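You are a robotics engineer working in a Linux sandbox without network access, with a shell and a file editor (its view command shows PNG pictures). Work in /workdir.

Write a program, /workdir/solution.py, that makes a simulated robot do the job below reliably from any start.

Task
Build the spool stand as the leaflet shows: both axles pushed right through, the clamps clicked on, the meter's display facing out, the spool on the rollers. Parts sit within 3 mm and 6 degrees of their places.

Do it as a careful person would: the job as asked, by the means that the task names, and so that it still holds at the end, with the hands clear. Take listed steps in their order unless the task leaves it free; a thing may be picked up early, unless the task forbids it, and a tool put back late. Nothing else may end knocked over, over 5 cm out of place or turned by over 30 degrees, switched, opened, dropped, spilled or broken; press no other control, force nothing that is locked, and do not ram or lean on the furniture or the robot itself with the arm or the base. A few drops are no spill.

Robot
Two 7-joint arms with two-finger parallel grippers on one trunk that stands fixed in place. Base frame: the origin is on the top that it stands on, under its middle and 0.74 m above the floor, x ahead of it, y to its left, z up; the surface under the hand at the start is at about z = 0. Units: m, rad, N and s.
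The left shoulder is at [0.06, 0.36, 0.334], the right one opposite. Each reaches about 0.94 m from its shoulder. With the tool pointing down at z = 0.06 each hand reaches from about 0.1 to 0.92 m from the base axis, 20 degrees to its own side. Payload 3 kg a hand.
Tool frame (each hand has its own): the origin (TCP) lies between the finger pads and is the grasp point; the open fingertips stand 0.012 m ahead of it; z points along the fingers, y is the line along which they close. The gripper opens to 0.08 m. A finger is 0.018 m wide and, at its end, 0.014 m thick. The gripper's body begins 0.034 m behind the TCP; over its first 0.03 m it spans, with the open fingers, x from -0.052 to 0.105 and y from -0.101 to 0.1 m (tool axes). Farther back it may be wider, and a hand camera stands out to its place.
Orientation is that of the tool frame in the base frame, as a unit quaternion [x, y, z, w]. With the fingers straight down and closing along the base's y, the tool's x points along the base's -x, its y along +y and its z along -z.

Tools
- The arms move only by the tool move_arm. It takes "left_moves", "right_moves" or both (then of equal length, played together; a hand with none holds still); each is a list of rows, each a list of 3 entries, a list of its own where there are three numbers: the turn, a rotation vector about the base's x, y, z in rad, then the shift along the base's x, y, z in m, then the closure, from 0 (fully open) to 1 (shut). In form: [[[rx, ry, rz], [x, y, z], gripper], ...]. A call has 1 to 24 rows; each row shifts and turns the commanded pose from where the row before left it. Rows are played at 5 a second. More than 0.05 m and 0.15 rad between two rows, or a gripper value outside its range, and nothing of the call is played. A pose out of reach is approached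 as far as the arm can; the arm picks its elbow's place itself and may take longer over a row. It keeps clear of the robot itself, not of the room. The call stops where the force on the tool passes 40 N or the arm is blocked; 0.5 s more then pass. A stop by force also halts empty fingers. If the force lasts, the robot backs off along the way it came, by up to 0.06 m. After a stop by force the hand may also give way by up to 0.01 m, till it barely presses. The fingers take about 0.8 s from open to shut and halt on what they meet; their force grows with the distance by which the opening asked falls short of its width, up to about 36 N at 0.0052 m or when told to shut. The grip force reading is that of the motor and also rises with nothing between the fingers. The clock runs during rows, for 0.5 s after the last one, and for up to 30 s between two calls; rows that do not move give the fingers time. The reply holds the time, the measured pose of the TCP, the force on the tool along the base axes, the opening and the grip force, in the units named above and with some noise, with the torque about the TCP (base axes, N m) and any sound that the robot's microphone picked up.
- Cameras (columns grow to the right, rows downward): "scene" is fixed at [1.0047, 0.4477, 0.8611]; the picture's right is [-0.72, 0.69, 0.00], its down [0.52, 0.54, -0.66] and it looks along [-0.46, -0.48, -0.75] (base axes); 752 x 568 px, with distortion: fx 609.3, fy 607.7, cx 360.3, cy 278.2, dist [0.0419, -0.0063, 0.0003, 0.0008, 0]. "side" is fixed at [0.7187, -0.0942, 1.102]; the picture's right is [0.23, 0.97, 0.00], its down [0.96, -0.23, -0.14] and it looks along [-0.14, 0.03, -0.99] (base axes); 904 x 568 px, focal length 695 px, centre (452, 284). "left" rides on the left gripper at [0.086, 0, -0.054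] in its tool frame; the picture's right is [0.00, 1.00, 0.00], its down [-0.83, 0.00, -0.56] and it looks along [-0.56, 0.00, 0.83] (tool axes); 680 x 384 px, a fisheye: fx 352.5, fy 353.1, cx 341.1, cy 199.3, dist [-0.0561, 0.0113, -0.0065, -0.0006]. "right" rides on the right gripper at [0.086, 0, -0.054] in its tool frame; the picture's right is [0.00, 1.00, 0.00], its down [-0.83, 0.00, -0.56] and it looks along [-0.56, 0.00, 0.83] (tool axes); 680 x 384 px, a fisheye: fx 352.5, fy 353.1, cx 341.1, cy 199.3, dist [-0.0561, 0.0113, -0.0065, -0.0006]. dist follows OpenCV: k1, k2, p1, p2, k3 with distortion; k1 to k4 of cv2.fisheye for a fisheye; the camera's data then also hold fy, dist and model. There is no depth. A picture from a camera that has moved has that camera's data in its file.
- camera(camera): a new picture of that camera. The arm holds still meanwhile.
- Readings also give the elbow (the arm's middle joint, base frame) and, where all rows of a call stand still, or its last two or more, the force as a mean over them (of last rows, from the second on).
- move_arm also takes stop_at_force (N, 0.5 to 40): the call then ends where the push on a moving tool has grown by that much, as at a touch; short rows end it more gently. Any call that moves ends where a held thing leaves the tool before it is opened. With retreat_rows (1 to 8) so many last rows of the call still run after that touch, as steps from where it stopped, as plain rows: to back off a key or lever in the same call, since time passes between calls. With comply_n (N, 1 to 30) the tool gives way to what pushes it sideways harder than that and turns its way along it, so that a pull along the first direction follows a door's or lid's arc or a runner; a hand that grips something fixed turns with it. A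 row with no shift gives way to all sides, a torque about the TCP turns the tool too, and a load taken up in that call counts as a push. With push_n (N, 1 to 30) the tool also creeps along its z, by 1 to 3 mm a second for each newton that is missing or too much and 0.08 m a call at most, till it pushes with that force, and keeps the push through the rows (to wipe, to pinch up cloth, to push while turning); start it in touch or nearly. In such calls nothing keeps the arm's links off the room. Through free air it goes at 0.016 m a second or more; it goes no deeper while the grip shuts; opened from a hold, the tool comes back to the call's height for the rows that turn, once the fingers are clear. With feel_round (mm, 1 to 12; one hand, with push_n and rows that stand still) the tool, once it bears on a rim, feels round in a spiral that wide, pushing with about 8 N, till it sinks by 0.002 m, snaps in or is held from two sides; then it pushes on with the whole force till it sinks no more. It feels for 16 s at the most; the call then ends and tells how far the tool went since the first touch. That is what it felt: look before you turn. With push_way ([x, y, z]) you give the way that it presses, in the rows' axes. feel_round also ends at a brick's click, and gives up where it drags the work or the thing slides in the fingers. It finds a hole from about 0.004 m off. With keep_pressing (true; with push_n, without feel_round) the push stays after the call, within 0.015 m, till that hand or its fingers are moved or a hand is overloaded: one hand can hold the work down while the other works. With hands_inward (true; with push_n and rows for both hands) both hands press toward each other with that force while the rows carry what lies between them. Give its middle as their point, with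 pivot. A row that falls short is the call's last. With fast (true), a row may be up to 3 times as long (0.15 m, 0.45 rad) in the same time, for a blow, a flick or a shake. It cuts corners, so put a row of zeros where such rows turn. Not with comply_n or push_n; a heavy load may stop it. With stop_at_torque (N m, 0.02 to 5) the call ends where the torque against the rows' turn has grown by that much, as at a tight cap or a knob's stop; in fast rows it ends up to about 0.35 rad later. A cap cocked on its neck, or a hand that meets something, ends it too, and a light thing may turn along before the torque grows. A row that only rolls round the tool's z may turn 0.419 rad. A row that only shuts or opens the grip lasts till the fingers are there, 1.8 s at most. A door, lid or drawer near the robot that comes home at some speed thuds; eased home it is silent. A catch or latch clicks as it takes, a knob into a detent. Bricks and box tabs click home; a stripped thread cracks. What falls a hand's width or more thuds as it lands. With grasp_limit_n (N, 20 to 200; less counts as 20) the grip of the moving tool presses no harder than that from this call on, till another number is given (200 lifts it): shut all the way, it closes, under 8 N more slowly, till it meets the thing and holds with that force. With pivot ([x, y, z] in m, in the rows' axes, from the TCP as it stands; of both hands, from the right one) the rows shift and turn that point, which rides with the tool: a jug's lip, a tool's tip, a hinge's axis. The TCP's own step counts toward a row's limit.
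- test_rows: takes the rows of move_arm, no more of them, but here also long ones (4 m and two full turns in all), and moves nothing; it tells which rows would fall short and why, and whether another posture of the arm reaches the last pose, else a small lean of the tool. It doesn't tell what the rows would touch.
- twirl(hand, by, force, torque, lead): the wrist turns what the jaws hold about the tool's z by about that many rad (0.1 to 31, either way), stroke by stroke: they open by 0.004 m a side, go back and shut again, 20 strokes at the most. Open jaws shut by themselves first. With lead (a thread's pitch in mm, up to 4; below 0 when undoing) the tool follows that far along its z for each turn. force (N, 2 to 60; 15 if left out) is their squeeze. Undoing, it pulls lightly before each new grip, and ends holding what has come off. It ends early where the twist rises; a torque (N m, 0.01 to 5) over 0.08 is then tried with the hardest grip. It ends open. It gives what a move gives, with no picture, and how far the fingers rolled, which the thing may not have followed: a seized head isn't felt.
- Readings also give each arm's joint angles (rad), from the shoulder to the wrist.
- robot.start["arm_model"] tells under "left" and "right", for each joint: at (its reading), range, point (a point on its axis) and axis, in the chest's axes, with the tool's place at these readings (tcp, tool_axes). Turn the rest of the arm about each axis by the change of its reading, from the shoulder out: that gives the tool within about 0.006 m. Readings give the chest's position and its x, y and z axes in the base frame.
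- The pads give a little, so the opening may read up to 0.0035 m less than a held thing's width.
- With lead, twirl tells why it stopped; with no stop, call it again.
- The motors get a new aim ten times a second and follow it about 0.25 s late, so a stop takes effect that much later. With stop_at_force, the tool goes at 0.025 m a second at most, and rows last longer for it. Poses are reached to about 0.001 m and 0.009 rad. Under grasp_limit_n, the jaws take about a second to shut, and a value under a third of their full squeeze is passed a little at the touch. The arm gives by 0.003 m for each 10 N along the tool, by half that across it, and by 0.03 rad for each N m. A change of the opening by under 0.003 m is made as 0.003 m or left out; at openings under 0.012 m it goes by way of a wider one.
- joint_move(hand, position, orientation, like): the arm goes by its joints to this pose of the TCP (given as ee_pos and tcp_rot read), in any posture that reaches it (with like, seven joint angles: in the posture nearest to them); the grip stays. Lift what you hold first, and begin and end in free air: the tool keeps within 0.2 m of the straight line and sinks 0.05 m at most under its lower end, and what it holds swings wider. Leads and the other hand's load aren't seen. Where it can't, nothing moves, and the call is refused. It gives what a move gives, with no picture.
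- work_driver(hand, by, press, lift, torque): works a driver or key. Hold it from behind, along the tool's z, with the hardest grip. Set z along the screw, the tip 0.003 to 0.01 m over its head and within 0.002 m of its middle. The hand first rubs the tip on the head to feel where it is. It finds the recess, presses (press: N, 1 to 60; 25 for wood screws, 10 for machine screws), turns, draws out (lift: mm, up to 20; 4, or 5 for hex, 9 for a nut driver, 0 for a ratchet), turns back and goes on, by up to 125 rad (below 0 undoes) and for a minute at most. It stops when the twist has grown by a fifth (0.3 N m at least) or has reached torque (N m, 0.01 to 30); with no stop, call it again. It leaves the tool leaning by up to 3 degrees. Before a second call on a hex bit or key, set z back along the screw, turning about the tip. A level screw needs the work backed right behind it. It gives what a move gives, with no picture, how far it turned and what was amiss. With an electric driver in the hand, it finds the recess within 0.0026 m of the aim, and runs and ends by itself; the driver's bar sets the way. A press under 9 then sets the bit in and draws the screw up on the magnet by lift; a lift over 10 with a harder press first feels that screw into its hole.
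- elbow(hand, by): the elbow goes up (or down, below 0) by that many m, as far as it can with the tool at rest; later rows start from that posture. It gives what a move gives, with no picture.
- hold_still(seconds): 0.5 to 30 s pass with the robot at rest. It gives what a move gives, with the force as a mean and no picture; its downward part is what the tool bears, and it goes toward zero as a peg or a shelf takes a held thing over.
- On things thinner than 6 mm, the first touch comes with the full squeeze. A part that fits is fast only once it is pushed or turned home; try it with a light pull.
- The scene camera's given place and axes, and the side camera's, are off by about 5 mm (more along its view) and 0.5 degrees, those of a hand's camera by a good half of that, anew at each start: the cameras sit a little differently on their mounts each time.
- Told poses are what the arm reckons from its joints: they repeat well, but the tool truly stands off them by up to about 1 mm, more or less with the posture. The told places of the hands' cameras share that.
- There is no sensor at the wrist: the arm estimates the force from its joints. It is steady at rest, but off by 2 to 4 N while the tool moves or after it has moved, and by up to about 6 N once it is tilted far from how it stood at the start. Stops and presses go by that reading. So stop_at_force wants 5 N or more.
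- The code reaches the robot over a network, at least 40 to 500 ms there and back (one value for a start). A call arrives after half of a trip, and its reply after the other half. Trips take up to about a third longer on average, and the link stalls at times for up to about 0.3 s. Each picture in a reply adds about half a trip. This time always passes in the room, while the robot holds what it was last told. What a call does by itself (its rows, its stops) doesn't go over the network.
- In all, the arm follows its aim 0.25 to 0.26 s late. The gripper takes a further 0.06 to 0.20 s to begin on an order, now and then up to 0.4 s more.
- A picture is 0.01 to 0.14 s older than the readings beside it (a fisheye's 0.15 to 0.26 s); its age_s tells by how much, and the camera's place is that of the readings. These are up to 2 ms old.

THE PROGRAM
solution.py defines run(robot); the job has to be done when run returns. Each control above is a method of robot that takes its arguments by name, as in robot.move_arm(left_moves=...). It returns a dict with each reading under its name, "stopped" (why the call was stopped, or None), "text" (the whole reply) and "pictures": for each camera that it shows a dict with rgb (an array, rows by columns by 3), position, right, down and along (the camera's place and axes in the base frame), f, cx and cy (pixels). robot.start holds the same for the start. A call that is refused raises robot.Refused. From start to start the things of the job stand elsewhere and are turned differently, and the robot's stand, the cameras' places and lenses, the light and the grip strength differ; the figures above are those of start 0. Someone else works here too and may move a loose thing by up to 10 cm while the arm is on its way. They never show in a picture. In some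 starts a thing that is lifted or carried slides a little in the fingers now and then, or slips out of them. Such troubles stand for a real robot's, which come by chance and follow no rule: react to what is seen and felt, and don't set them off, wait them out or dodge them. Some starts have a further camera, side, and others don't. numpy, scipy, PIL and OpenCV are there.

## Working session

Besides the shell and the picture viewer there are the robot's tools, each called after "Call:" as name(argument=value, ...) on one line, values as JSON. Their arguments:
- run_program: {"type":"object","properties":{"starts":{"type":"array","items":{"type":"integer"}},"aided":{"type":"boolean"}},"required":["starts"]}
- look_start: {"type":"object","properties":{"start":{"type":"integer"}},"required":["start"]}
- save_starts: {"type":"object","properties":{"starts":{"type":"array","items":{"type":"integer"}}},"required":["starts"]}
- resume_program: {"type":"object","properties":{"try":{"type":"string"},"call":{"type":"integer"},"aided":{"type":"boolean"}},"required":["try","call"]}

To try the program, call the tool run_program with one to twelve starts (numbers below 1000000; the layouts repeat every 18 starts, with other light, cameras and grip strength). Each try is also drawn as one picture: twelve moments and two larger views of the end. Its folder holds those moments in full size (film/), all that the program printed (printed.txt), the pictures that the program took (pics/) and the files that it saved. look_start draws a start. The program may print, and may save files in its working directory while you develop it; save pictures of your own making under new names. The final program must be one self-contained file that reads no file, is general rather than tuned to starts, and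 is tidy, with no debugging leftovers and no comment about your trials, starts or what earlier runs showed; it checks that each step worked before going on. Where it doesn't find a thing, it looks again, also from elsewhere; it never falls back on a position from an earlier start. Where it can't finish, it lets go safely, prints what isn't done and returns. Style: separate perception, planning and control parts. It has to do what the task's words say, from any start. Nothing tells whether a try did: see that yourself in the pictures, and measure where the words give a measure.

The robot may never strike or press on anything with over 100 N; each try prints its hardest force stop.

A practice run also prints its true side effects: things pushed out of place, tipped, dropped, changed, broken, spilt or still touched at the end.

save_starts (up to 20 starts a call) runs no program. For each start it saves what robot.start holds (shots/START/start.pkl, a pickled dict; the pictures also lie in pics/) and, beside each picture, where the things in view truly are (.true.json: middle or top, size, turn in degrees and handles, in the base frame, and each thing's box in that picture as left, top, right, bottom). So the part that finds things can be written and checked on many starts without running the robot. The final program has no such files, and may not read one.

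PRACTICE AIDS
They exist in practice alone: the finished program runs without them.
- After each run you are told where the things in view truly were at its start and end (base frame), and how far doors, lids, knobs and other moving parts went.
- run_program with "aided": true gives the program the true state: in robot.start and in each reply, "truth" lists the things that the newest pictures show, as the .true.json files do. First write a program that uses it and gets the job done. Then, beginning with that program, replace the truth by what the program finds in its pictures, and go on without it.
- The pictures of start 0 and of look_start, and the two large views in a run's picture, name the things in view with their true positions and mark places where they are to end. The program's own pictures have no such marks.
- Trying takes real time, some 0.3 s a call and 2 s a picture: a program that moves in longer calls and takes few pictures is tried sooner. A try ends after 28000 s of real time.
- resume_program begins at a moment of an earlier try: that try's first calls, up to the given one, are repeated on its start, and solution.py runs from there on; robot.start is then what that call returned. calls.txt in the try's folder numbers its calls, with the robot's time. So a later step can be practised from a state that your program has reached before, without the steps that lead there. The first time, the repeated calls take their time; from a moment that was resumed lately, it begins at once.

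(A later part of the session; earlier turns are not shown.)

```bash
cd /workdir && wc -l src/* && cat src/90_job.py
```

```text
   258 src/10_geometry.py
   228 src/20_kit.py
   130 src/30_camera.py
   225 src/40_search.py
   373 src/50_scene.py
    76 src/60_kinematics.py
   422 src/70_planning.py
   168 src/80_control.py
   452 src/90_job.py
  2332 total


# ---------------------------------------------------------------------------------------------
# The job
# ---------------------------------------------------------------------------------------------

# Where on the board the hands look to see all of the bench.
SURVEY = [(-0.09, 0.05), (0.08, 0.17), (-0.09, 0.29), (0.08, 0.41),
          (0.08, -0.41), (-0.09, -0.29), (0.08, -0.17), (-0.09, -0.05)]
# By how many mm a part is set off its reckoned way, try after try, after each look; then it is gripped anew.
NUDGES = np.array([[(0, 0), (0, 1.2), (0, -1.2), (1.2, 0), (-1.2, 0)],
                   [(0, 0), (1.3, 1.3), (-1.3, -1.3), (1.3, -1.3), (-1.3, 1.3)]])
# How high over the bench a hand travels: with a load, which may slip, and without one.
LOW, HIGH = 0.028, 0.15
# How many moves a step may take before the job is given up.
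PATIENCE = 36


class Job:
    def __init__(self, robot):
        self.robot = robot
        self.arms = [Arm(robot, side) for side in ("left", "right")]
        self.scene = Scene([Picture(data) for data in robot.start["pictures"].values()])
        self.vain_hunts = dict.fromkeys(KINDS, 0)
        self.shoves = {kind: [] for kind in KINDS}

    def other(self, arm):
        return self.arms[arm is self.arms[0]]

    def go(self, arm, goal, floor=LOW, wait=2, onward=()):
        """Takes a hand to a pose over whatever is in the way, if it could then go on through some more poses.

        If it is hindered, it backs off toward the middle.
        """
        arm.aim, obstacles = arm.pose, self.scene.obstacles()
        postures, strains = arm.chain.postures(goal[None], obstacles)
        if not np.isfinite(strains[0]):
            raise Trouble(f"the {arm.side} arm can't reach there")
        route = plan_route(arm, goal, postures[0], obstacles, floor)
        try:
            arm.rehearse([*route, *onward])
            arm.play(route, wait=wait)
        except Blocked:
            arm.chain.jams.append(postures[0])
            arm.shift(0.05 * unit(carry(self.scene.board, 0.4 * Z) - arm.aim[:3, 3]), step=0.02)
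            raise
        if abs(arm.joints[2]) > abs(postures[0, 2]) + 0.3:
            arm.raise_elbow()

    def park(self, arm):
        """Clears a hand away to its own side."""
        if not arm.parked:
            self.go(arm, make_pose((0.48, 0.42 if arm.side == "left" else -0.40, 0.33), DOWN), HIGH, wait=0)
            arm.parked = True

    # Looking

    def look_at(self, target, far, arms=None, **wishes):
        """A picture of a point from above, by an empty hand."""
        arms = [arm for arm in arms or self.arms if not arm.load]
        arm, pose = plan_view(arms, target, far, self.scene.obstacles(), **wishes)
        self.park(self.other(arm))
        self.go(arm, pose, HIGH)
        return arm.look()

    def survey(self):
        """Looks the bench over with both hands, and finds out how their cameras sit."""
        shots = {arm: [(self.robot.start["pictures"][arm.side], tool_at_start(self.robot, arm.side))] for arm in self.arms}
        for x, y in SURVEY:
            target = carry(self.scene.board, (x, y, 0))
            for arm in self.arms[::1 if y > 0 else -1]:
                with contextlib.suppress(Trouble):
                    _, pose = plan_view([arm], target, 0.41, self.scene.obstacles(), lowest=0.28)
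                    self.park(self.other(arm))
                    arm.opening = WIDEST
                    self.go(arm, pose, HIGH)
                    shots[arm].append((arm.photograph(), arm.pose))
                    break
        pictures = []
        for arm in self.arms:
            arm.mount = find_mount(shots[arm])
            NOTE("mount", None, arm.mount, 0, arm.side)
            pictures += [Picture(data, arm.mount, [Body(fingers_shape(WIDEST), tool)]) for data, tool in shots[arm][1:]]
        self.scene.search_all(pictures)
        return pictures

    def look_round(self, place, far, count):
        """Pictures of a place from different sides."""
        pictures = []
        with contextlib.suppress(Trouble):
            for _ in range(count):
                pictures.append(self.look_at(place, far, unlike=pictures))
        return pictures

    def overviews(self, kind):
        """Ever more pictures of where such parts were last, and then of the whole bench; each time with how many
        places in them are worth a closer look."""
        for part in [part for part in self.scene.lost if part.kind is kind][:-3:-1]:
            pictures = []
            for sides in np.outer(SIGNS, self.scene.board[:3, 1]), np.outer(SIGNS, self.scene.board[:3, 0]):
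                for side in sides:
                    with contextlib.suppress(Trouble):
                        pictures.append(self.look_at(part.middle * (1, 1, 0) + 0.03 * Z, 0.33, sides=[side]))
                yield pictures, 2
        yield self.survey(), 5

    def hunt(self, kind):
        """Looks for a missing part, and takes a close look at whatever might be it."""
        scene, missing, seen = self.scene, self.scene.missing(kind), []
        for pictures, count in self.overviews(kind):
            places = likely_places(kind, scene.views(pictures), scene.board, count + len(seen)) if pictures else []
            places = [place for place in places if all(np.linalg.norm(place - other) > 0.025 for other in seen)]
            for place in places[:count]:
                if scene.missing(kind) == missing:
                    seen.append(place)
                    scene.search(kind, self.look_round(place, 0.2 + kind.shape.radius, 3), place)
            if scene.missing(kind) < missing:
                return
        self.vain_hunts[kind] += 1

    def find_stand(self, picture):
        """Finds the stand in a picture or, if it has moved out of that, in pictures from elsewhere."""
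        scene = self.scene
        if not scene.follow_stand([picture]):
            if not scene.search_stand([picture]):
                scene.search_stand(self.look_round(scene.base.middle, 0.35, 2))
            raise Trouble("the stand is not where it was")

    def see_display(self, meter, picture):
        """Looks at both faces of the meter, as far as they can be seen, until its display shows."""
        orient_meter(meter, picture, self.scene.bodies(meter))
        for facing in (meter.pose[:3, 0], -meter.pose[:3, 0]):
            if not meter.display_seen and abs(facing[2]) < 0.7:
                picture = self.look_at(meter.middle, 0.22, sides=[facing])
                self.scene.confirm(meter, [picture], 3)
                orient_meter(meter, picture, self.scene.bodies(meter))

    def show_display(self, arm):
        """Holds the meter up before the other hand's camera, to see which way round it is."""
        meter, viewer = arm.load, self.other(arm)
        for side, spin in itertools.product((1, -1), turns(X, 4)):
            view = view_pose(METER.shape.middle, 0.2, spin @ turn(swing(SIGHT, -side * X)))
            meeting = plan_meeting(arm, arm.grasp, viewer, Grasp(view, None), meter.shape, self.scene)
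            if meeting is not None and not meter.display_seen:
                self.go(arm, meeting @ arm.grasp.pose)
                self.measure_grasp(arm, arm.look())
                self.come_up(viewer, meeting @ view)
                picture, hand = viewer.look(), arm.bodies(arm.pose)[:1]
                meter.pose, found = fit_edges(meter, [picture], hand, (4, 1.5, 4, 1, 3, 1), arm.pose)
                NOTE("shown", meter, meter.pose, found, 0)
                if found > 0.4:
                    orient_meter(meter, picture, hand)
                    arm.grasp = Grasp(invert(meter.pose) @ arm.pose, arm.grasp.grip)
                self.draw_away(viewer)
        if not meter.display_seen:
            raise Trouble("the meter's display is not to be seen")

    def inspect(self, part, step, pictures=()):
        """Takes a part as seated if one of two pictures from different sides shows it so; tells whether one does."""
        scene, pictures = self.scene, list(pictures)
        for count in range(2):
            if count == len(pictures):
                seat, sides = scene.seat(step), [scene.base.pose[:3, :3] @ side for side in step.shows_from]
                pictures.append(self.look_at(carry(seat, part.shape.middle), 0.2 + part.shape.radius, unlike=pictures, sides=sides))
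            self.find_stand(pictures[count])
            if scene.fit_seated(part, step, pictures[count]) and self.is_fast(step):
                scene.put(part, step)
                return True
        return False

    # Handling

    def plan_pick(self, part, step):
        """The reach to pick a part up with: for a step, to seat it at once or else to get it into another grasp."""
        picks = pick_reaches(self.arms, part, self.scene)
        if part.kind is not step.kind:
            return easiest(picks)
        seats = seat_reaches(self.arms, part, step, self.scene)
        return seats and (plan_direct(picks, seats) or len(part.rests) < 3 and plan_by_board(picks, seats, part, self.scene)
                          or (plan_handover(picks, seats, part.shape, self.scene) or [easiest(picks)])[0])

    def look_over(self, part, step):
        """A picture of a part from the side on which a jaw will touch it, if that can be told."""
        far, picture = 0.22 + part.shape.radius, None
        if reach := self.plan_pick(part, step):
            with contextlib.suppress(Trouble):
                picture = self.look_at(part.middle, far, [reach.arm], sides=np.outer(SIGNS, reach.tool[:3, 1]), lowest=HIGH)
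        picture = picture or self.look_at(part.middle, far, lowest=HIGH)
        self.scene.confirm(part, [picture], 4)
        part.pose = squared(part.kind, part.pose, self.scene.board)
        return picture

    def fetch(self, step):
        """Picks up the nearest part for a step, or else whatever lies in the way of that."""
        scene, seat = self.scene, self.scene.seat(step)
        may_sit = self.vain_hunts[step.kind] or any(distance(part.pose, seat) < 0.08 for part in scene.lost[-1:])
        if scene.missing(step.kind) and may_sit and self.inspect(Part(step.kind.shape, seat, step.kind), step):
            return
        if scene.missing(step.kind) and self.vain_hunts[step.kind] < (1 if scene.loose(step.kind) else 3):
            self.hunt(step.kind)
        if not scene.loose(step.kind):
            raise Trouble(f"no {step.kind.name} is to be seen")
        part = min(scene.loose(step.kind), key=lambda part: distance(part.pose, seat))
        if not self.pick_up(part, step):
            other = in_the_way(self.arms, part, step, scene)
            if not (other and self.pick_up(other, step)):
                self.dislodge(part)

    def shove(self, arms, part, tracks):
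        """Pushes a part along one of some tracks with shut fingers; gives the shift."""
        plan = plan_shove(arms, part, tracks, self.scene)
        NOTE("shove", part, part.pose, 0, plan and plan[1:])
        if not plan:
            raise Trouble(f"there is no way to get at the {part.kind.name}")
        arm, tool, shift = plan
        self.park(self.other(arm))
        arm.opening = 0
        self.go(arm, backed(tool, 0.045), HIGH if arm.parked else LOW, onward=[tool, moved(tool, shift)])
        if arm.play([tool], step=0.004, wait=1, touch=8):
            arm.shift(shift, step=np.linalg.norm(shift) / 8, wait=1, touch=6)
            arm.shift(-2 * MM * unit(shift))
        arm.shift(-0.045 * arm.aim[:3, 2], step=0.012)
        return shift

    def dislodge(self, part):
        """Pushes a part that can't be gripped a little way into the open, where it has to be found again."""
        part.missed, tried = (), self.shoves[part.kind]
        tried.append(self.shove(self.arms, part, open_tracks(part, self.scene, tried)))
        self.scene.forget(part)

    def pick_up(self, part, step):
        """Picks a part up, unless it turns out to sit in one of its places; tells whether there was a way."""
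        scene, overview = self.scene, self.look_over(part, step)
        if part.kind is step.kind is METER:
            self.see_display(part, overview)
        for other in self.open_steps(part.kind):
            if scene.in_place(part, other) and self.is_fast(other):
                scene.put(part, other)
                return True
        reach = self.plan_pick(part, step)
        if not reach:
            return False
        arm, planned = reach.arm, part.pose
        self.park(self.other(arm))
        arm.opening = reach.opening
        self.go(arm, backed(reach.tool, 0.045), HIGH if arm.parked else LOW,
                onward=[reach.tool, moved(reach.tool, scene.way_out(part))])
        scene.confirm(part, [overview, arm.look()], 2.5)
        if distance(planned, part.pose) > 8 * MM:
            raise Trouble(f"the {part.kind.name} has moved")
        way_out = scene.way_out(part)
        arm.take(part, reach.grasp, reach.site.twist)
        arm.shift(way_out, step=0.008)
        return True

    def set_down(self, arm, seats=None):
        """Lowers the load on to the board and lets it go, if there is a place for it; tells whether there was."""
        reach = plan_rest(arm, arm.load, arm.grasp, self.scene, seats)
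        if reach:
            self.go(arm, moved(reach.tool, 0.03 * Z))
            arm.shift(-0.018 * Z, step=0.01)
            arm.shift(-0.015 * Z, step=1.5 * MM, touch=6)
            arm.load.rests += (arm.load.middle,)
            arm.let_go(reach.opening)
        return bool(reach)

    def lay_aside(self, arm):
        if not self.set_down(arm):
            raise Trouble("there is no place to put it down")

    def regrip(self, arm, step):
        """Gets the load out of a grasp that does not serve: by way of the board, or of the other hand."""
        seats = seat_reaches(self.arms, arm.load, step, self.scene)
        if not (len(arm.load.rests) < 3 and self.set_down(arm, seats) or self.hand_over(arm, seats)):
            self.lay_aside(arm)

    def come_up(self, arm, goal):
        """Brings a hand to the other one, along its fingers."""
        self.go(arm, backed(goal, 0.075), HIGH, wait=0)
        arm.play([goal], step=0.02, wait=2)

    def draw_away(self, arm):
        arm.shift(-0.075 * arm.aim[:3, 2], step=0.03)
        self.park(arm)

    def hand_over(self, giver, seats):
        """Passes a part to the other hand, if that one can take it in a way to seat it; tells whether it could."""
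        part, taker = giver.load, self.other(giver)
        plan = plan_handover([Reach(giver, giver.grasp, giver.pose, 0.0, None)], seats, part.shape, self.scene)
        if not plan:
            return False
        _, reach, meeting = plan
        self.go(giver, meeting @ giver.grasp.pose)
        if self.measure_grasp(giver, giver.look()) > 2.5 * MM:
            raise Trouble(f"the {part.kind.name} has slid in the hand")
        taker.opening = opening_for(reach.grasp.grip.width, 6)
        self.come_up(taker, backed(part.pose @ reach.grasp.pose, 0.045))
        try:
            part.pose, _ = fit_edges(part, [taker.look()], giver.bodies(giver.pose)[:1], (2, 2, 2, 1, 1, 1))
            NOTE("hand", part, part.pose, _, 0)
            taker.take(part, reach.grasp)
        except Trouble:
            self.draw_away(taker)
            raise
        giver.load = None
        giver.let_go(opening_for(giver.grasp.grip.width, 6))
        self.draw_away(giver)
        return True

    def measure_grasp(self, arm, picture):
        """Finds a hand's load in its own picture; gives how far that is from where it was thought to be."""
        part, before = arm.load, arm.load.corners
        self.scene.fit_load(part, picture, arm.pose)
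        arm.grasp = Grasp(invert(part.pose) @ arm.pose, arm.grasp.grip)
        return np.linalg.norm(part.corners - before, axis=1).max()

    def take_bearings(self, arm):
        """Finds the stand and the hand's load in one picture."""
        picture = arm.look()
        self.find_stand(picture)
        self.measure_grasp(arm, picture)

    def line_up(self, arm, step):
        """Holds a part over its place; gives the reach that seats it, or None if the hand's grasp has none."""
        for count in range(5):
            reach = plan_seat(arm, step, self.scene)
            view = reach and moved(reach.tool, step.rise * Z)
            if not reach or count and distance(view, arm.pose) < 8 * MM and angle(view, arm.pose) < 5 * DEG:
                return reach
            self.go(arm, view)
            self.take_bearings(arm)
        arm.misses += 1
        raise Trouble(f"the {step.kind.name} does not stay put in the hand")

    def insert(self, arm, step, reach):
        """Takes a part into its place; if it does not go in, it is drawn out again."""
        part, axes = arm.load, self.scene.base.pose[:3, :3]
        way = axes @ step.way
        entry = moved(reach.tool, -way * (step.depth - step.drop + 2) * MM)
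        over = moved(entry, (arm.aim - entry)[2, 3] * Z)
        arm.play([over, moved(entry, -way * 3 * MM)], step=0.02, wait=1)
        for nudge in NUDGES[arm.misses] @ (axes[:, 0], np.cross(way, axes[:, 0])) * MM:
            arm.settle(moved(entry, nudge), way, 0.6 * MM)
            outside = arm.aim
            arrived = arm.push(reach.tool, way, step)
            if arrived and self.followed(arm, step):
                if step.clicks:
                    arm.press()
                if self.is_fast(step):
                    return self.release(arm, step, reach.opening)
            arm.play([outside], step=0.008, wait=1)
            if arrived:
                break
        arm.misses += 1
        arm.play([over], step=0.02)
        raise Trouble(f"the {part.kind.name} did not go in")

    def followed(self, arm, step):
        """Whether a part has gone into its place with the hand, and has not been pushed back between the pads."""
        picture = arm.look()
        self.scene.follow_stand([picture])
        self.scene.fit_load(arm.load, picture, arm.pose)
        return self.scene.in_place(arm.load, step, step.drop + step.slack / 2)

    def is_fast(self, step):
        """Whether a step's click has been heard, if it needs one."""
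        return not step.clicks or sum(arm.snaps for arm in self.arms) > sum(part.step.clicks for part in self.scene.seated)

    def release(self, arm, step, opening):
        """Lets a part go in its place, and sees that it sits there."""
        part = arm.load
        arm.let_go(opening)
        if not self.inspect(part, step, [arm.look()]):
            raise Trouble(f"the {part.kind.name} does not sit in its place")

    def home_axles(self):
        """Pushes the axles home again, if pressing a clamp on has drawn them out a little."""
        scene = self.scene
        for _ in range(6):
            with contextlib.suppress(Trouble):
                picture = self.look_at(carry(scene.base.pose, (0, 0.04, 0.045)), 0.24)
                self.find_stand(picture)
                axles = {scene.fit_axle(part, picture): part for part in scene.seated if part.kind is AXLE}
                out = max(axles)
                if out < 1.5:
                    return
                shift = -(out + 3.5) * MM * scene.base.pose[:3, 1]
                self.shove([arm for arm in self.arms if not arm.parked], axles[out], [(0, shift)])
        print("An axle may stand out a little.")

    def advance(self, step):
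        """Makes the next move that a step needs, from how things stand."""
        arm = next((arm for arm in self.arms if arm.load), None)
        if arm:
            self.park(self.other(arm))
        if not self.scene.base:
            self.hunt(BASE)
        elif not arm:
            self.fetch(step)
        elif arm.load.kind is not step.kind:
            self.lay_aside(arm)
        elif not arm.load.oriented:
            self.show_display(arm)
        elif arm.misses < len(NUDGES) and (reach := self.line_up(arm, step)):
            self.insert(arm, step, reach)
        else:
            self.regrip(arm, step)

    def open_steps(self, kind):
        return [step for step in STEPS if step.kind is kind and not self.scene.holds(step)]

    def carry_out(self, step):
        for _ in range(PATIENCE):
            try:
                self.advance(step)
            except Trouble as trouble:
                print(f"{step.kind.name}: {trouble}")
                NOTE("trouble", None, None, 0, str(trouble))
                if isinstance(trouble, Slip):
                    self.scene.forget(trouble.part)
            if self.scene.holds(step):
                return
        raise Trouble(f"the {step.kind.name} could not be put in")

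    def build(self):
        self.survey()
        for kind in filter(self.scene.missing, KINDS):
            self.hunt(kind)
        for step in STEPS:
            while not self.scene.holds(step):
                self.carry_out(step)
            if step.clicks:
                self.home_axles()

    def stand_back(self):
        """Puts down what is held, and takes the hands away."""
        for arm in sorted(self.arms, key=lambda arm: bool(arm.load)):
            for _ in range(3):
                with contextlib.suppress(Trouble):
                    if arm.load:
                        self.set_down(arm)
                    self.park(arm)


def run(robot):
    job = Job(robot)
    try:
        job.build()
    except Trouble as trouble:
        print(f"Stopped: {trouble}. Not done:", ", ".join(step.kind.name for step in STEPS if not job.scene.holds(step)))
    finally:
        job.stand_back()
```

```bash
cd /workdir && cat src/70_planning.py
```

```text
# ---------------------------------------------------------------------------------------------
# Planning: routes, viewpoints and grasps
# ---------------------------------------------------------------------------------------------

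def tilt(pose):
    """The angle between the fingers and straight down."""
    return float(np.arccos(np.clip(-pose[2, 2], -1, 1)))


def backed(pose, by):
    """The tool's pose drawn back along its fingers."""
    return moved(pose, -by * pose[:3, 2])


def cheapest(options, extra, most=3000):
    """Of (cost, option) pairs, the option that costs least with its extra cost, which is slow to find."""
    best, least = None, np.inf
    for cost, option in sorted(options, key=lambda pair: pair[0])[:most]:
        if cost < least and cost + (more := extra(option)) < least:
            best, least = option, cost + more
    return best


def keep_off_wall(arm, poses, postures, wall):
    """Shifts those of some poses away from the wall in which the arm or the hand would come too close to it."""
    for _ in range(3):
        postures, reached = arm.chain.solve(poses, postures[:, 2])
        hand = [min(body.gap([wall], 0.02) for body in arm.bodies(pose)) - 0.011 for pose in poses]
        gaps = np.minimum(arm.chain.gaps(postures, [wall]) * reached, hand)
        if gaps.min() > -MM:
            return
        poses[:, :3, 3] += np.outer(np.maximum(-gaps, 0), wall.pose[:3, 1])


def keep_over(arm, poses, obstacles, floor):
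    """Lifts the poses of a route as far as is needed to pass over obstacles and to stay over a floor."""
    rises = np.zeros(len(poses))
    for k, pose in enumerate(poses):
        while True:
            bodies = arm.bodies(moved(pose, rises[k] * Z))
            if min(body.corners[:, 2].min() for body in bodies) > floor and clearance(bodies, obstacles, 0.02) > 0.011:
                break
            rises[k] += 0.008
            if pose[2, 3] + rises[k] > 0.5:
                raise Trouble("there is no free way for the hand")
    heights = poses[:, 2, 3] + rises
    heights = np.max([np.r_[heights[0], heights[:-1]], heights, np.r_[heights[1:], heights[-1]]], axis=0)
    if rises.any():
        poses[:, 2, 3] = np.minimum(np.maximum.accumulate(heights), np.maximum.accumulate(heights[::-1])[::-1])


def plan_route(arm, goal, posture, obstacles, floor):
    """Poses that take the tool to a goal, as straight and as low over a floor as is safe."""
    count = 2 + int(max(distance(arm.aim, goal) / 0.025, np.abs(posture - arm.joints).max() / 0.12))
    shares = np.linspace(0, 1, count)[:, None]
    postures = arm.joints + shares * (posture - arm.joints)
    poses = arm.chain.forward(postures)[2]
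    poses[:, :3, 3] = arm.aim[:3, 3] + shares * (goal - arm.aim)[:3, 3]
    poses[0], poses[-1] = arm.aim, goal
    wall = next(body for body in obstacles if body.shape is WALL)
    keep_off_wall(arm, poses, postures, wall)
    keep_over(arm, poses, [body for body in obstacles if body.shape not in (WALL, TRUNK)], floor)
    keep_off_wall(arm, poses, postures, wall)
    return [*poses, goal]


def view_pose(target, far, rotation):
    """The tool's pose with which its camera looks at a point from so far away."""
    return make_pose(target - rotation @ (CAMERA + far * SIGHT), rotation)


def plan_view(arms, target, far, obstacles, unlike=(), sides=(), lowest=0.0):
    """An arm and a pose to look at a point, if possible from one of some sides and unlike some earlier pictures."""
    rotations = [yaw @ turn(lean * DEG * Y) @ DOWN for yaw in turns(Z, 12) for lean in (-15, 5, 25, 45)]
    poses = np.array([view_pose(target, far, rotation) for rotation in rotations])
    sights = poses[:, :3, :3] @ SIGHT
    costs = sum((8 * np.maximum(sights @ unit(target - picture.eye) - 0.7, 0) for picture in unlike), 3 * (1 + sights[:, 2]))
    costs = costs + 6 * np.min([1 + sights @ side for side in (sides if len(sides) else [0 * Z])], axis=0)
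    options = []
    for arm in arms:
        postures, strains = arm.chain.postures(poses, obstacles)
        efforts = costs + strains + 0.15 * np.abs(postures - arm.joints).sum(1) + 0.1 * (1 + poses[:, 0, 0])
        options += [(effort, (arm, pose)) for effort, pose in zip(efforts, poses) if np.isfinite(effort) and pose[2, 3] > lowest]
    screens = [body for body in obstacles if body.gap_to_points(target[None], MM) > 0]

    def blocked(view):
        arm, pose = view
        eye = carry(pose, CAMERA)
        if clearance(arm.bodies(pose), obstacles, 0.03) < 0.02:
            return np.inf
        return 8 * any(body.hides(eye, (target + 0.03 * unit(eye - target))[None]) for body in screens)

    view = cheapest(options, blocked)
    if not view:
        raise Trouble("there is no place to look from")
    return view


@dataclass(eq=False)
class Grasp:
    """The tool's pose in a part's frame, with its grip and with how little it is liked."""
    pose: np.ndarray
    grip: Grip
    cost: float = 0.0

    def as_measured(self, part, tool):
        """The grasp that a tool really has on a part, which the pads keep centred and square."""
        change = invert(part.pose @ self.pose) @ tool
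        rotation = turn(turn_between(np.eye(4), change) * Y)
        return Grasp(self.pose @ make_pose(change[:3, 3] * (1, 0, 1), rotation), self.grip)


@lru_cache(maxsize=None)
def grasps_of(kind):
    """All grasps on a kind of part; those that hold its bulk out of the camera's sight cost more."""
    grasps = []
    for grip in kind.grips:
        for sign, spin, back in itertools.product(SIGNS, turns(Y, 24), grip.backs):
            pose = make_pose(np.array(grip.spot) * MM, turn(swing(Y, sign * grip.axis)) @ spin)
            unseen = max(0.0, -carry(invert(pose), kind.shape.middle)[0] - 15 * MM)
            grasps.append(Grasp(backed(pose, back * MM), grip, grip.cost + 0.3 * grip.backs.index(back) + 100 * unseen))
    return grasps


class Site:
    """A part's pose among obstacles, and the shifts by which it is brought there or taken away.

    With a `twist`, the hand comes so far askew about the vertical, and its jaws turn the part as they shut.
    """

    def __init__(self, body, alike, shifts, obstacles, twist=0.0):
        self.body, self.alike, self.shifts, self.obstacles, self.twist = body, alike, shifts, obstacles, twist
        self.rooms = {}

    def room(self, tool, grip):
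        """The room (mm) that open jaws can leave on each side of the part, and a cost for how tight it all is."""
        key = (tool.round(4) + 0.0).tobytes(), grip.width
        if key not in self.rooms:
            self.rooms[key] = self._room(tool, grip)
        return self.rooms[key]

    def _room(self, tool, grip):
        def keep(hands, obstacles, margin):
            return all(clearance([hand], obstacles, margin * MM) >= margin * MM for hand in hands)

        gripping, *closed = (Body(hand_shape(int(grip.width)), moved(tool, shift)) for shift in (0 * Z, *self.shifts))
        if keep([gripping, *closed], self.obstacles, -1):
            slant = ((grip.width + 18 * abs(np.sin(self.twist))) / np.cos(self.twist) - grip.width) / 2
            for room, margin, cost in ((grip.room, 2.5, 0), (5, 1.5, 0.3), (3, 0.2, 1.5), (3, -1, 5)):
                room += slant
                opened = (Body(hand_shape(opening_for(grip.width, room)), backed(tool, by)) for by in (0, 0.015, 0.04))
                if keep(opened, [self.body, *self.obstacles], margin):
                    return room, cost + sum(1.5 * (not keep(closed, self.obstacles, gap)) for gap in (0.5, 2))
        return 0, np.inf

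    def reaches(self, arms, grasps):
        """The ways in which the arms can reach grasps on the part, as upright as its like poses allow."""
        poses = np.array([self.body.pose @ make_pose(rotation=alike) for alike in self.alike])
        tools = poses @ np.array([grasp.pose for grasp in grasps])[:, None]
        tools[..., :3, :3] = turn(self.twist * Z) @ tools[..., :3, :3]
        downs = -tools[..., 2, 2]
        which, like = np.nonzero((downs > np.cos(64 * DEG)) & (downs > downs.max(1, keepdims=True) - 0.04))
        tools, reaches = tools[which, like], []
        _, first, same = np.unique(tools.round(4).reshape(-1, 16) + 0.0, True, True, axis=0)
        for arm in arms if len(tools) else ():
            postures, strains = arm.chain.postures(tools[first], self.obstacles)
            costs = (strains + 0.05 * np.abs(postures - arm.joints).sum(1))[same.ravel()]
            reaches += [Reach(arm, grasps[k], tool, cost + 3 * tilt(tool) ** 2 + 4 * abs(self.twist), self)
                        for k, tool, cost in zip(which, tools, costs) if np.isfinite(cost)]
        return reaches


def opening_for(width, room):
    return int(min(width + 2 * room, WIDEST))


@dataclass(eq=False)
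class Reach:
    """An arm's tool at a grasp on a part."""
    arm: "Arm"
    grasp: Grasp
    tool: np.ndarray
    cost: float
    site: Site

    @property
    def opening(self):
        return opening_for(self.grasp.grip.width, self.site.room(self.tool, self.grasp.grip)[0])

    def raised(self, by):
        """The same reach with the part so much higher."""
        body = Body(self.site.body.shape, moved(self.site.body.pose, by * Z))
        site = Site(body, self.site.alike, self.site.shifts, self.site.obstacles)
        return replace(self, tool=moved(self.tool, by * Z), site=site)

    @property
    def tightness(self):
        return self.site.room(self.tool, self.grasp.grip)[1] if self.site else 0.0


def pick_reaches(arms, part, scene, *ignored):
    """The ways to pick a part up, askew if there is no room otherwise, and unlike those that have missed it."""
    def failures(reach):
        return sum(np.exp(-distance(reach.tool, tool) / 0.012 - angle(reach.tool, tool) / 3) for tool in part.missed)

    reaches, obstacles = [], scene.obstacles(part, *ignored)
    for twist in np.array([0, -25, 25, -50, 50]) * DEG:
        site = Site(part, [np.eye(3)], [scene.way_out(part)], obstacles, twist)
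        reaches += [replace(reach, cost=reach.cost + 2 * failures(reach))
                    for reach in site.reaches(arms, grasps_of(part.kind)) if failures(reach) < 1.5]
        if twist >= 0 and len(part.missed) < 2 and (best := easiest(reaches)) and best.tightness < 5:
            break
    return reaches


def in_the_way(arms, part, step, scene):
    """A loose part that keeps the hands from picking up another one or from seating it, or None."""
    others = [other for other in scene.parts if not other.step and other not in (part, scene.base)]
    if seat_reaches(arms, part, step, scene):
        place, ways = part.middle, lambda other: pick_reaches(arms, part, scene, other)
    else:
        place, ways = scene.seat(step)[:3, 3], lambda other: seat_reaches(arms, part, step, scene, other)
    others = sorted(others, key=lambda other: np.linalg.norm(other.middle - place))[:4]
    return next((other for other in others if easiest(ways(other))), None)


def open_tracks(part, scene, tried):
    """Level shifts by which a part could be pushed, each with a cost for the room that it then lacks."""
    others = scene.bodies(part)
    wedged = min(part.gap(others, 0.03), 0) - 1.5 * MM
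    for way in (yaw @ scene.board[:3, 0] for yaw in turns(Z, 12)):
        for far in np.arange(1, 6) * 0.01:
            body = Body(part.shape, moved(part.pose, far * way))
            gap = body.gap(others, 0.03)
            if gap < wedged or not covers(BENCH, scene.board, body.middle + 0.04 * way):
                break
            if far > 0.025:
                yield 3 * sum(max(0.0, way @ unit(shift)) for shift in tried) - 200 * gap - 20 * far, far * way


def plan_shove(arms, part, tracks, scene):
    """An arm, a pose of its shut fingers 2 mm from a part, and a shift that pushes that along a track; or None."""
    hand, obstacles, heights = hand_shape(0), scene.obstacles(part), part.corners[:, 2]
    leans = [np.zeros(3), *(s * 25 * DEG * axis for s in SIGNS for axis in (X, Y))]

    def start(way, tip, rotation):
        """The tool's pose drawn back from where its tip is in the part, until it is clear of that."""
        tool = backed(make_pose(tip, rotation), 0.012)
        while (gap := part.gap([Body(hand, tool)], 3 * MM)) < 1.8 * MM:
            tool = moved(tool, (gap - 2 * MM) * way)
        return tool

    def blocked(option):
        arm, shift, tip, rotation = option
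        tool = start(unit(shift), tip, rotation)
        coming = [Body(hand, backed(tool, by)) for by in (0.015, 0.045)]
        going = [Body(hand, moved(tool, share * shift)) for share in (0, 0.25, 0.5, 0.75, 1)]
        if (part.gap([Body(hand, moved(tool, 8 * MM * unit(shift)))], MM) > 0
                or clearance(going, obstacles, MM) < MM or clearance(coming, [part, *obstacles], MM) < MM):
            return np.inf
        return arm.chain.postures(np.array([tool, coming[1].pose]), obstacles)[1].mean()

    options = []
    for (cost, shift), aside, share in itertools.product(tracks, (0, -0.6, 0.6), (0.3, 0.7)):
        tip = part.middle + aside * part.shape.radius * np.cross(Z, unit(shift))
        tip[2] = heights.min() + share * np.ptp(heights)
        facing = turn(np.arctan2(shift[1], shift[0]) * Z)
        options += [(cost + abs(aside) + share + np.linalg.norm(lean), (arm, shift, tip, facing @ yaw @ turn(lean) @ DOWN))
                    for arm in arms for yaw in turns(Z, 4) for lean in leans]
    if option := cheapest(options, blocked, 6000):
        arm, shift, tip, rotation = option
        return arm, start(unit(shift), tip, rotation), shift
    return None


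def seat_site(part, step, scene, *ignored):
    seat = scene.seat(step)
    out = -seat[:3, :3] @ step.way * MM
    return Site(Body(part.shape, moved(seat, out * step.drop)), part.kind.alike,
                [out * step.depth / 2, out * step.depth, step.rise * Z], scene.obstacles(part, *ignored))


def seat_reaches(arms, part, step, scene, *ignored):
    """The ways in which the arms can seat a part; those that give the camera a flat view of the stand cost more."""
    reaches = seat_site(part, step, scene, *ignored).reaches(arms, grasps_of(part.kind))
    for reach in reaches:
        reach.cost += 6 * max(0.0, np.cos(32 * DEG) + reach.tool[2, :3] @ SIGHT)
    return [reach for reach in reaches if np.isfinite(reach.tightness)]


def easiest(reaches):
    """The reach that costs least among those that have room, or None."""
    return cheapest([(reach.grasp.cost + reach.cost, reach) for reach in reaches], lambda reach: reach.tightness)


def plan_direct(picks, seats):
    """A reach to pick a part up with, with which the same hand can also seat it."""
    seats_by_grasp = {}
    for seat in seats:
        seats_by_grasp.setdefault((seat.arm, seat.grasp), []).append(seat)
    options = [(pick.grasp.cost + pick.cost + seat.cost, (pick, seat))
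               for pick in picks for seat in seats_by_grasp.get((pick.arm, pick.grasp), ())]
    pair = cheapest(options, lambda pair: np.inf if np.isinf(pair[0].tightness) else sum(r.tightness for r in pair))
    return pair and pair[0]


def plan_seat(arm, step, scene):
    """The reach with which a hand can seat the part that it holds; once over the place, it keeps to its choice."""
    reaches = seat_site(arm.load, step, scene).reaches([arm], [arm.grasp])
    for reach in reaches:
        reach.cost -= 3 * (distance(reach.tool, arm.pose) < 0.06 and angle(reach.tool, arm.pose) < 5 * DEG)
    return easiest(reaches)


def free_spots(part, scene, bodies, count):
    """Places on the board, well apart, with room round them and near a part but not where it was put before."""
    spots = carry(scene.board, flat_grid(np.linspace(-0.08, 0.08, 5), np.linspace(-0.36, 0.36, 37), 0.015).reshape(-1, 3))
    free = np.min([body.shape.distance(carry(invert(body.pose), spots)) for body in bodies], axis=0)
    costs = 1.2 * np.linalg.norm(spots - part.middle, axis=1) - 40 * np.minimum(free, part.shape.radius + 0.05)
    costs += sum(np.linalg.norm(spots - rest, axis=1) < 0.05 for rest in part.rests)
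    for _ in range(count):
        spot = spots[costs.argmin()]
        yield costs.min(), spot
        costs[np.linalg.norm(spots - spot, axis=1) < 0.05] = np.inf


def plan_rest(arm, part, grasp, scene, seats=None):
    """The reach with which a hand can put a part down on the board; if given, so that it can be taken to some seats."""
    @lru_cache(maxsize=None)
    def serves(site):
        arms, grasps = (list(dict.fromkeys(column)) for column in zip(*((seat.arm, seat.grasp) for seat in seats)))
        return bool(plan_direct(site.reaches(arms, grasps), seats))

    def hindrance(option):
        reach, site = option
        return reach.tightness if seats is None or np.isinf(reach.tightness) or seats and serves(site) else np.inf

    obstacles, others, options = scene.obstacles(part), scene.bodies(part), []
    if seats is None and scene.loose(AXLE):
        others.append(Body(LANE, scene.base.pose))
    for (cost, spot), up in itertools.product(free_spots(part, scene, others, 4), part.kind.rests):
        bodies = [Body(part.shape, pose) for pose in resting_poses(part.kind, spot, BOARD_TOP, [up])]
        reaches = [reach for body in bodies if body.gap(others, 8 * MM) >= 8 * MM
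                   for reach in Site(body, part.kind.alike, [0.02 * Z], obstacles).reaches([arm], [grasp])]
        options += [(cost + fall + reach.cost, (reach.raised(fall * MM), reach.site))
                    for reach in sorted(reaches, key=lambda reach: reach.cost)[:20] for fall in (1, 5, 15)]
    option = cheapest(options, hindrance)
    return option and option[0]


def plan_by_board(picks, seats, part, scene):
    """A reach to pick a part up with, to put it down again in a way in which it can be taken to its seat."""
    def stands(pick):
        return min((alike @ pick.grasp.pose[:3, 2])[2] for alike in part.kind.alike) < -0.6

    picks = sorted(filter(stands, picks), key=lambda pick: pick.grasp.cost + pick.cost)
    picks = itertools.islice((pick for pick in picks if pick.tightness < 2), 4)
    return next((pick for pick in picks if plan_rest(pick.arm, part, pick.grasp, scene, seats)), None)


@lru_cache(maxsize=None)
def hands_fit(offset, first_width, second_width):
    """Whether two hands, one at an offset from the other, can pass a part; only their fingers may come close."""
    hands = (np.eye(4), first_width), (np.reshape(offset, (4, 4)), second_width)
    for by, margin in ((0.0, 1.5 * MM), (0.012, 1.5 * MM), (0.04, 8 * MM)):
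        for (still, held), (moving, width) in (hands, hands[::-1]):
            coming = Body(hand_shape(opening_for(width, 6)), backed(moving, by))
            if Body(hand_shape(int(held)), still).gap([coming], margin) < margin:
                return False
    return Body(HAND_BODY, np.eye(4)).gap([Body(HAND_BODY, hands[1][0])], 8 * MM) >= 8 * MM


def plan_meeting(giver, giving, taker, taking, shape, scene):
    """The pose, low over a free piece of the board, in which a part can be handed over; None if there is none."""
    left, right = (grasp.pose[:3, 2] for grasp in (giving, taking)[::1 if giver.side == "left" else -1])
    upright = turn(swing(unit(right - left), Y))
    obstacles = scene.obstacles()
    spots = carry(scene.board, [(0.02, y, z) for y in (-0.22, -0.14, 0, 0.14, 0.22) for z in (0.12, 0.16, 0.21)])
    risks = [15 * spot[2] + sum(3 if part is scene.base else 0.4 for part in scene.parts if not part.held
                                and part.gap_to_points(spot[None] * (1, 1, 0), 1) < 0.05) for spot in spots]
    rotations = [turn(yaw * DEG * Z) @ roll @ upright for yaw in (-30, 0, 30) for roll in turns(Y, 12)]
    poses = np.array([make_pose(spot - r @ shape.middle, r) for spot in spots for r in rotations])
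    costs = np.repeat(risks, len(rotations))
    hands = [(arm, backed(grasp.pose, by)) for arm, grasp in ((giver, giving), (taker, taking)) for by in (0, 0.12)]
    for arm, tool in hands:
        tools = poses @ tool
        worth = np.isfinite(costs) & (tools[:, 2, 2] < 0.15)
        costs[~worth] = np.inf
        if worth.any():
            costs[worth] += arm.chain.postures(tools[worth], obstacles)[1]

    def blocked(pose):
        bodies = [Body(hand_shape(WIDEST), pose @ tool) for _, tool in hands]
        return np.inf if clearance([Body(shape, pose), *bodies], obstacles, 0.02) < 0.02 else 0

    return cheapest([pair for pair in zip(costs, poses) if np.isfinite(pair[0])], blocked, 150)


def plan_handover(picks, seats, shape, scene):
    """A reach to pick a part up with, one of the other arm to seat it with, and the pose to pass it in; or None."""
    def fitting(reaches):
        best = {}
        for reach in sorted(reaches, key=lambda reach: reach.grasp.cost + reach.cost):
            if (reach.arm, reach.grasp) not in best and np.isfinite(reach.tightness):
                best[reach.arm, reach.grasp] = reach
        return [(reach.grasp.cost + reach.cost + reach.tightness, reach) for reach in best.values()]

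    options = []
    for (first, pick), (second, seat) in itertools.product(fitting(picks), fitting(seats)):
        offset = invert(pick.grasp.pose) @ seat.grasp.pose
        if pick.arm is not seat.arm and offset[2, 2] < 0.3:
            cost = first + second + abs(offset[2, 2] + 0.5) - 20 * np.linalg.norm(offset[:3, 3])
            options.append((cost, tuple(offset.round(5).flat), pick, seat))
    fits = ((pick, seat) for _, offset, pick, seat in sorted(options, key=lambda option: option[0])
            if hands_fit(offset, pick.grasp.grip.width, seat.grasp.grip.width))
    for pick, seat in itertools.islice(fits, 12):
        meeting = plan_meeting(pick.arm, pick.grasp, seat.arm, seat.grasp, shape, scene)
        if meeting is not None:
            return pick, seat, meeting
    return None
```

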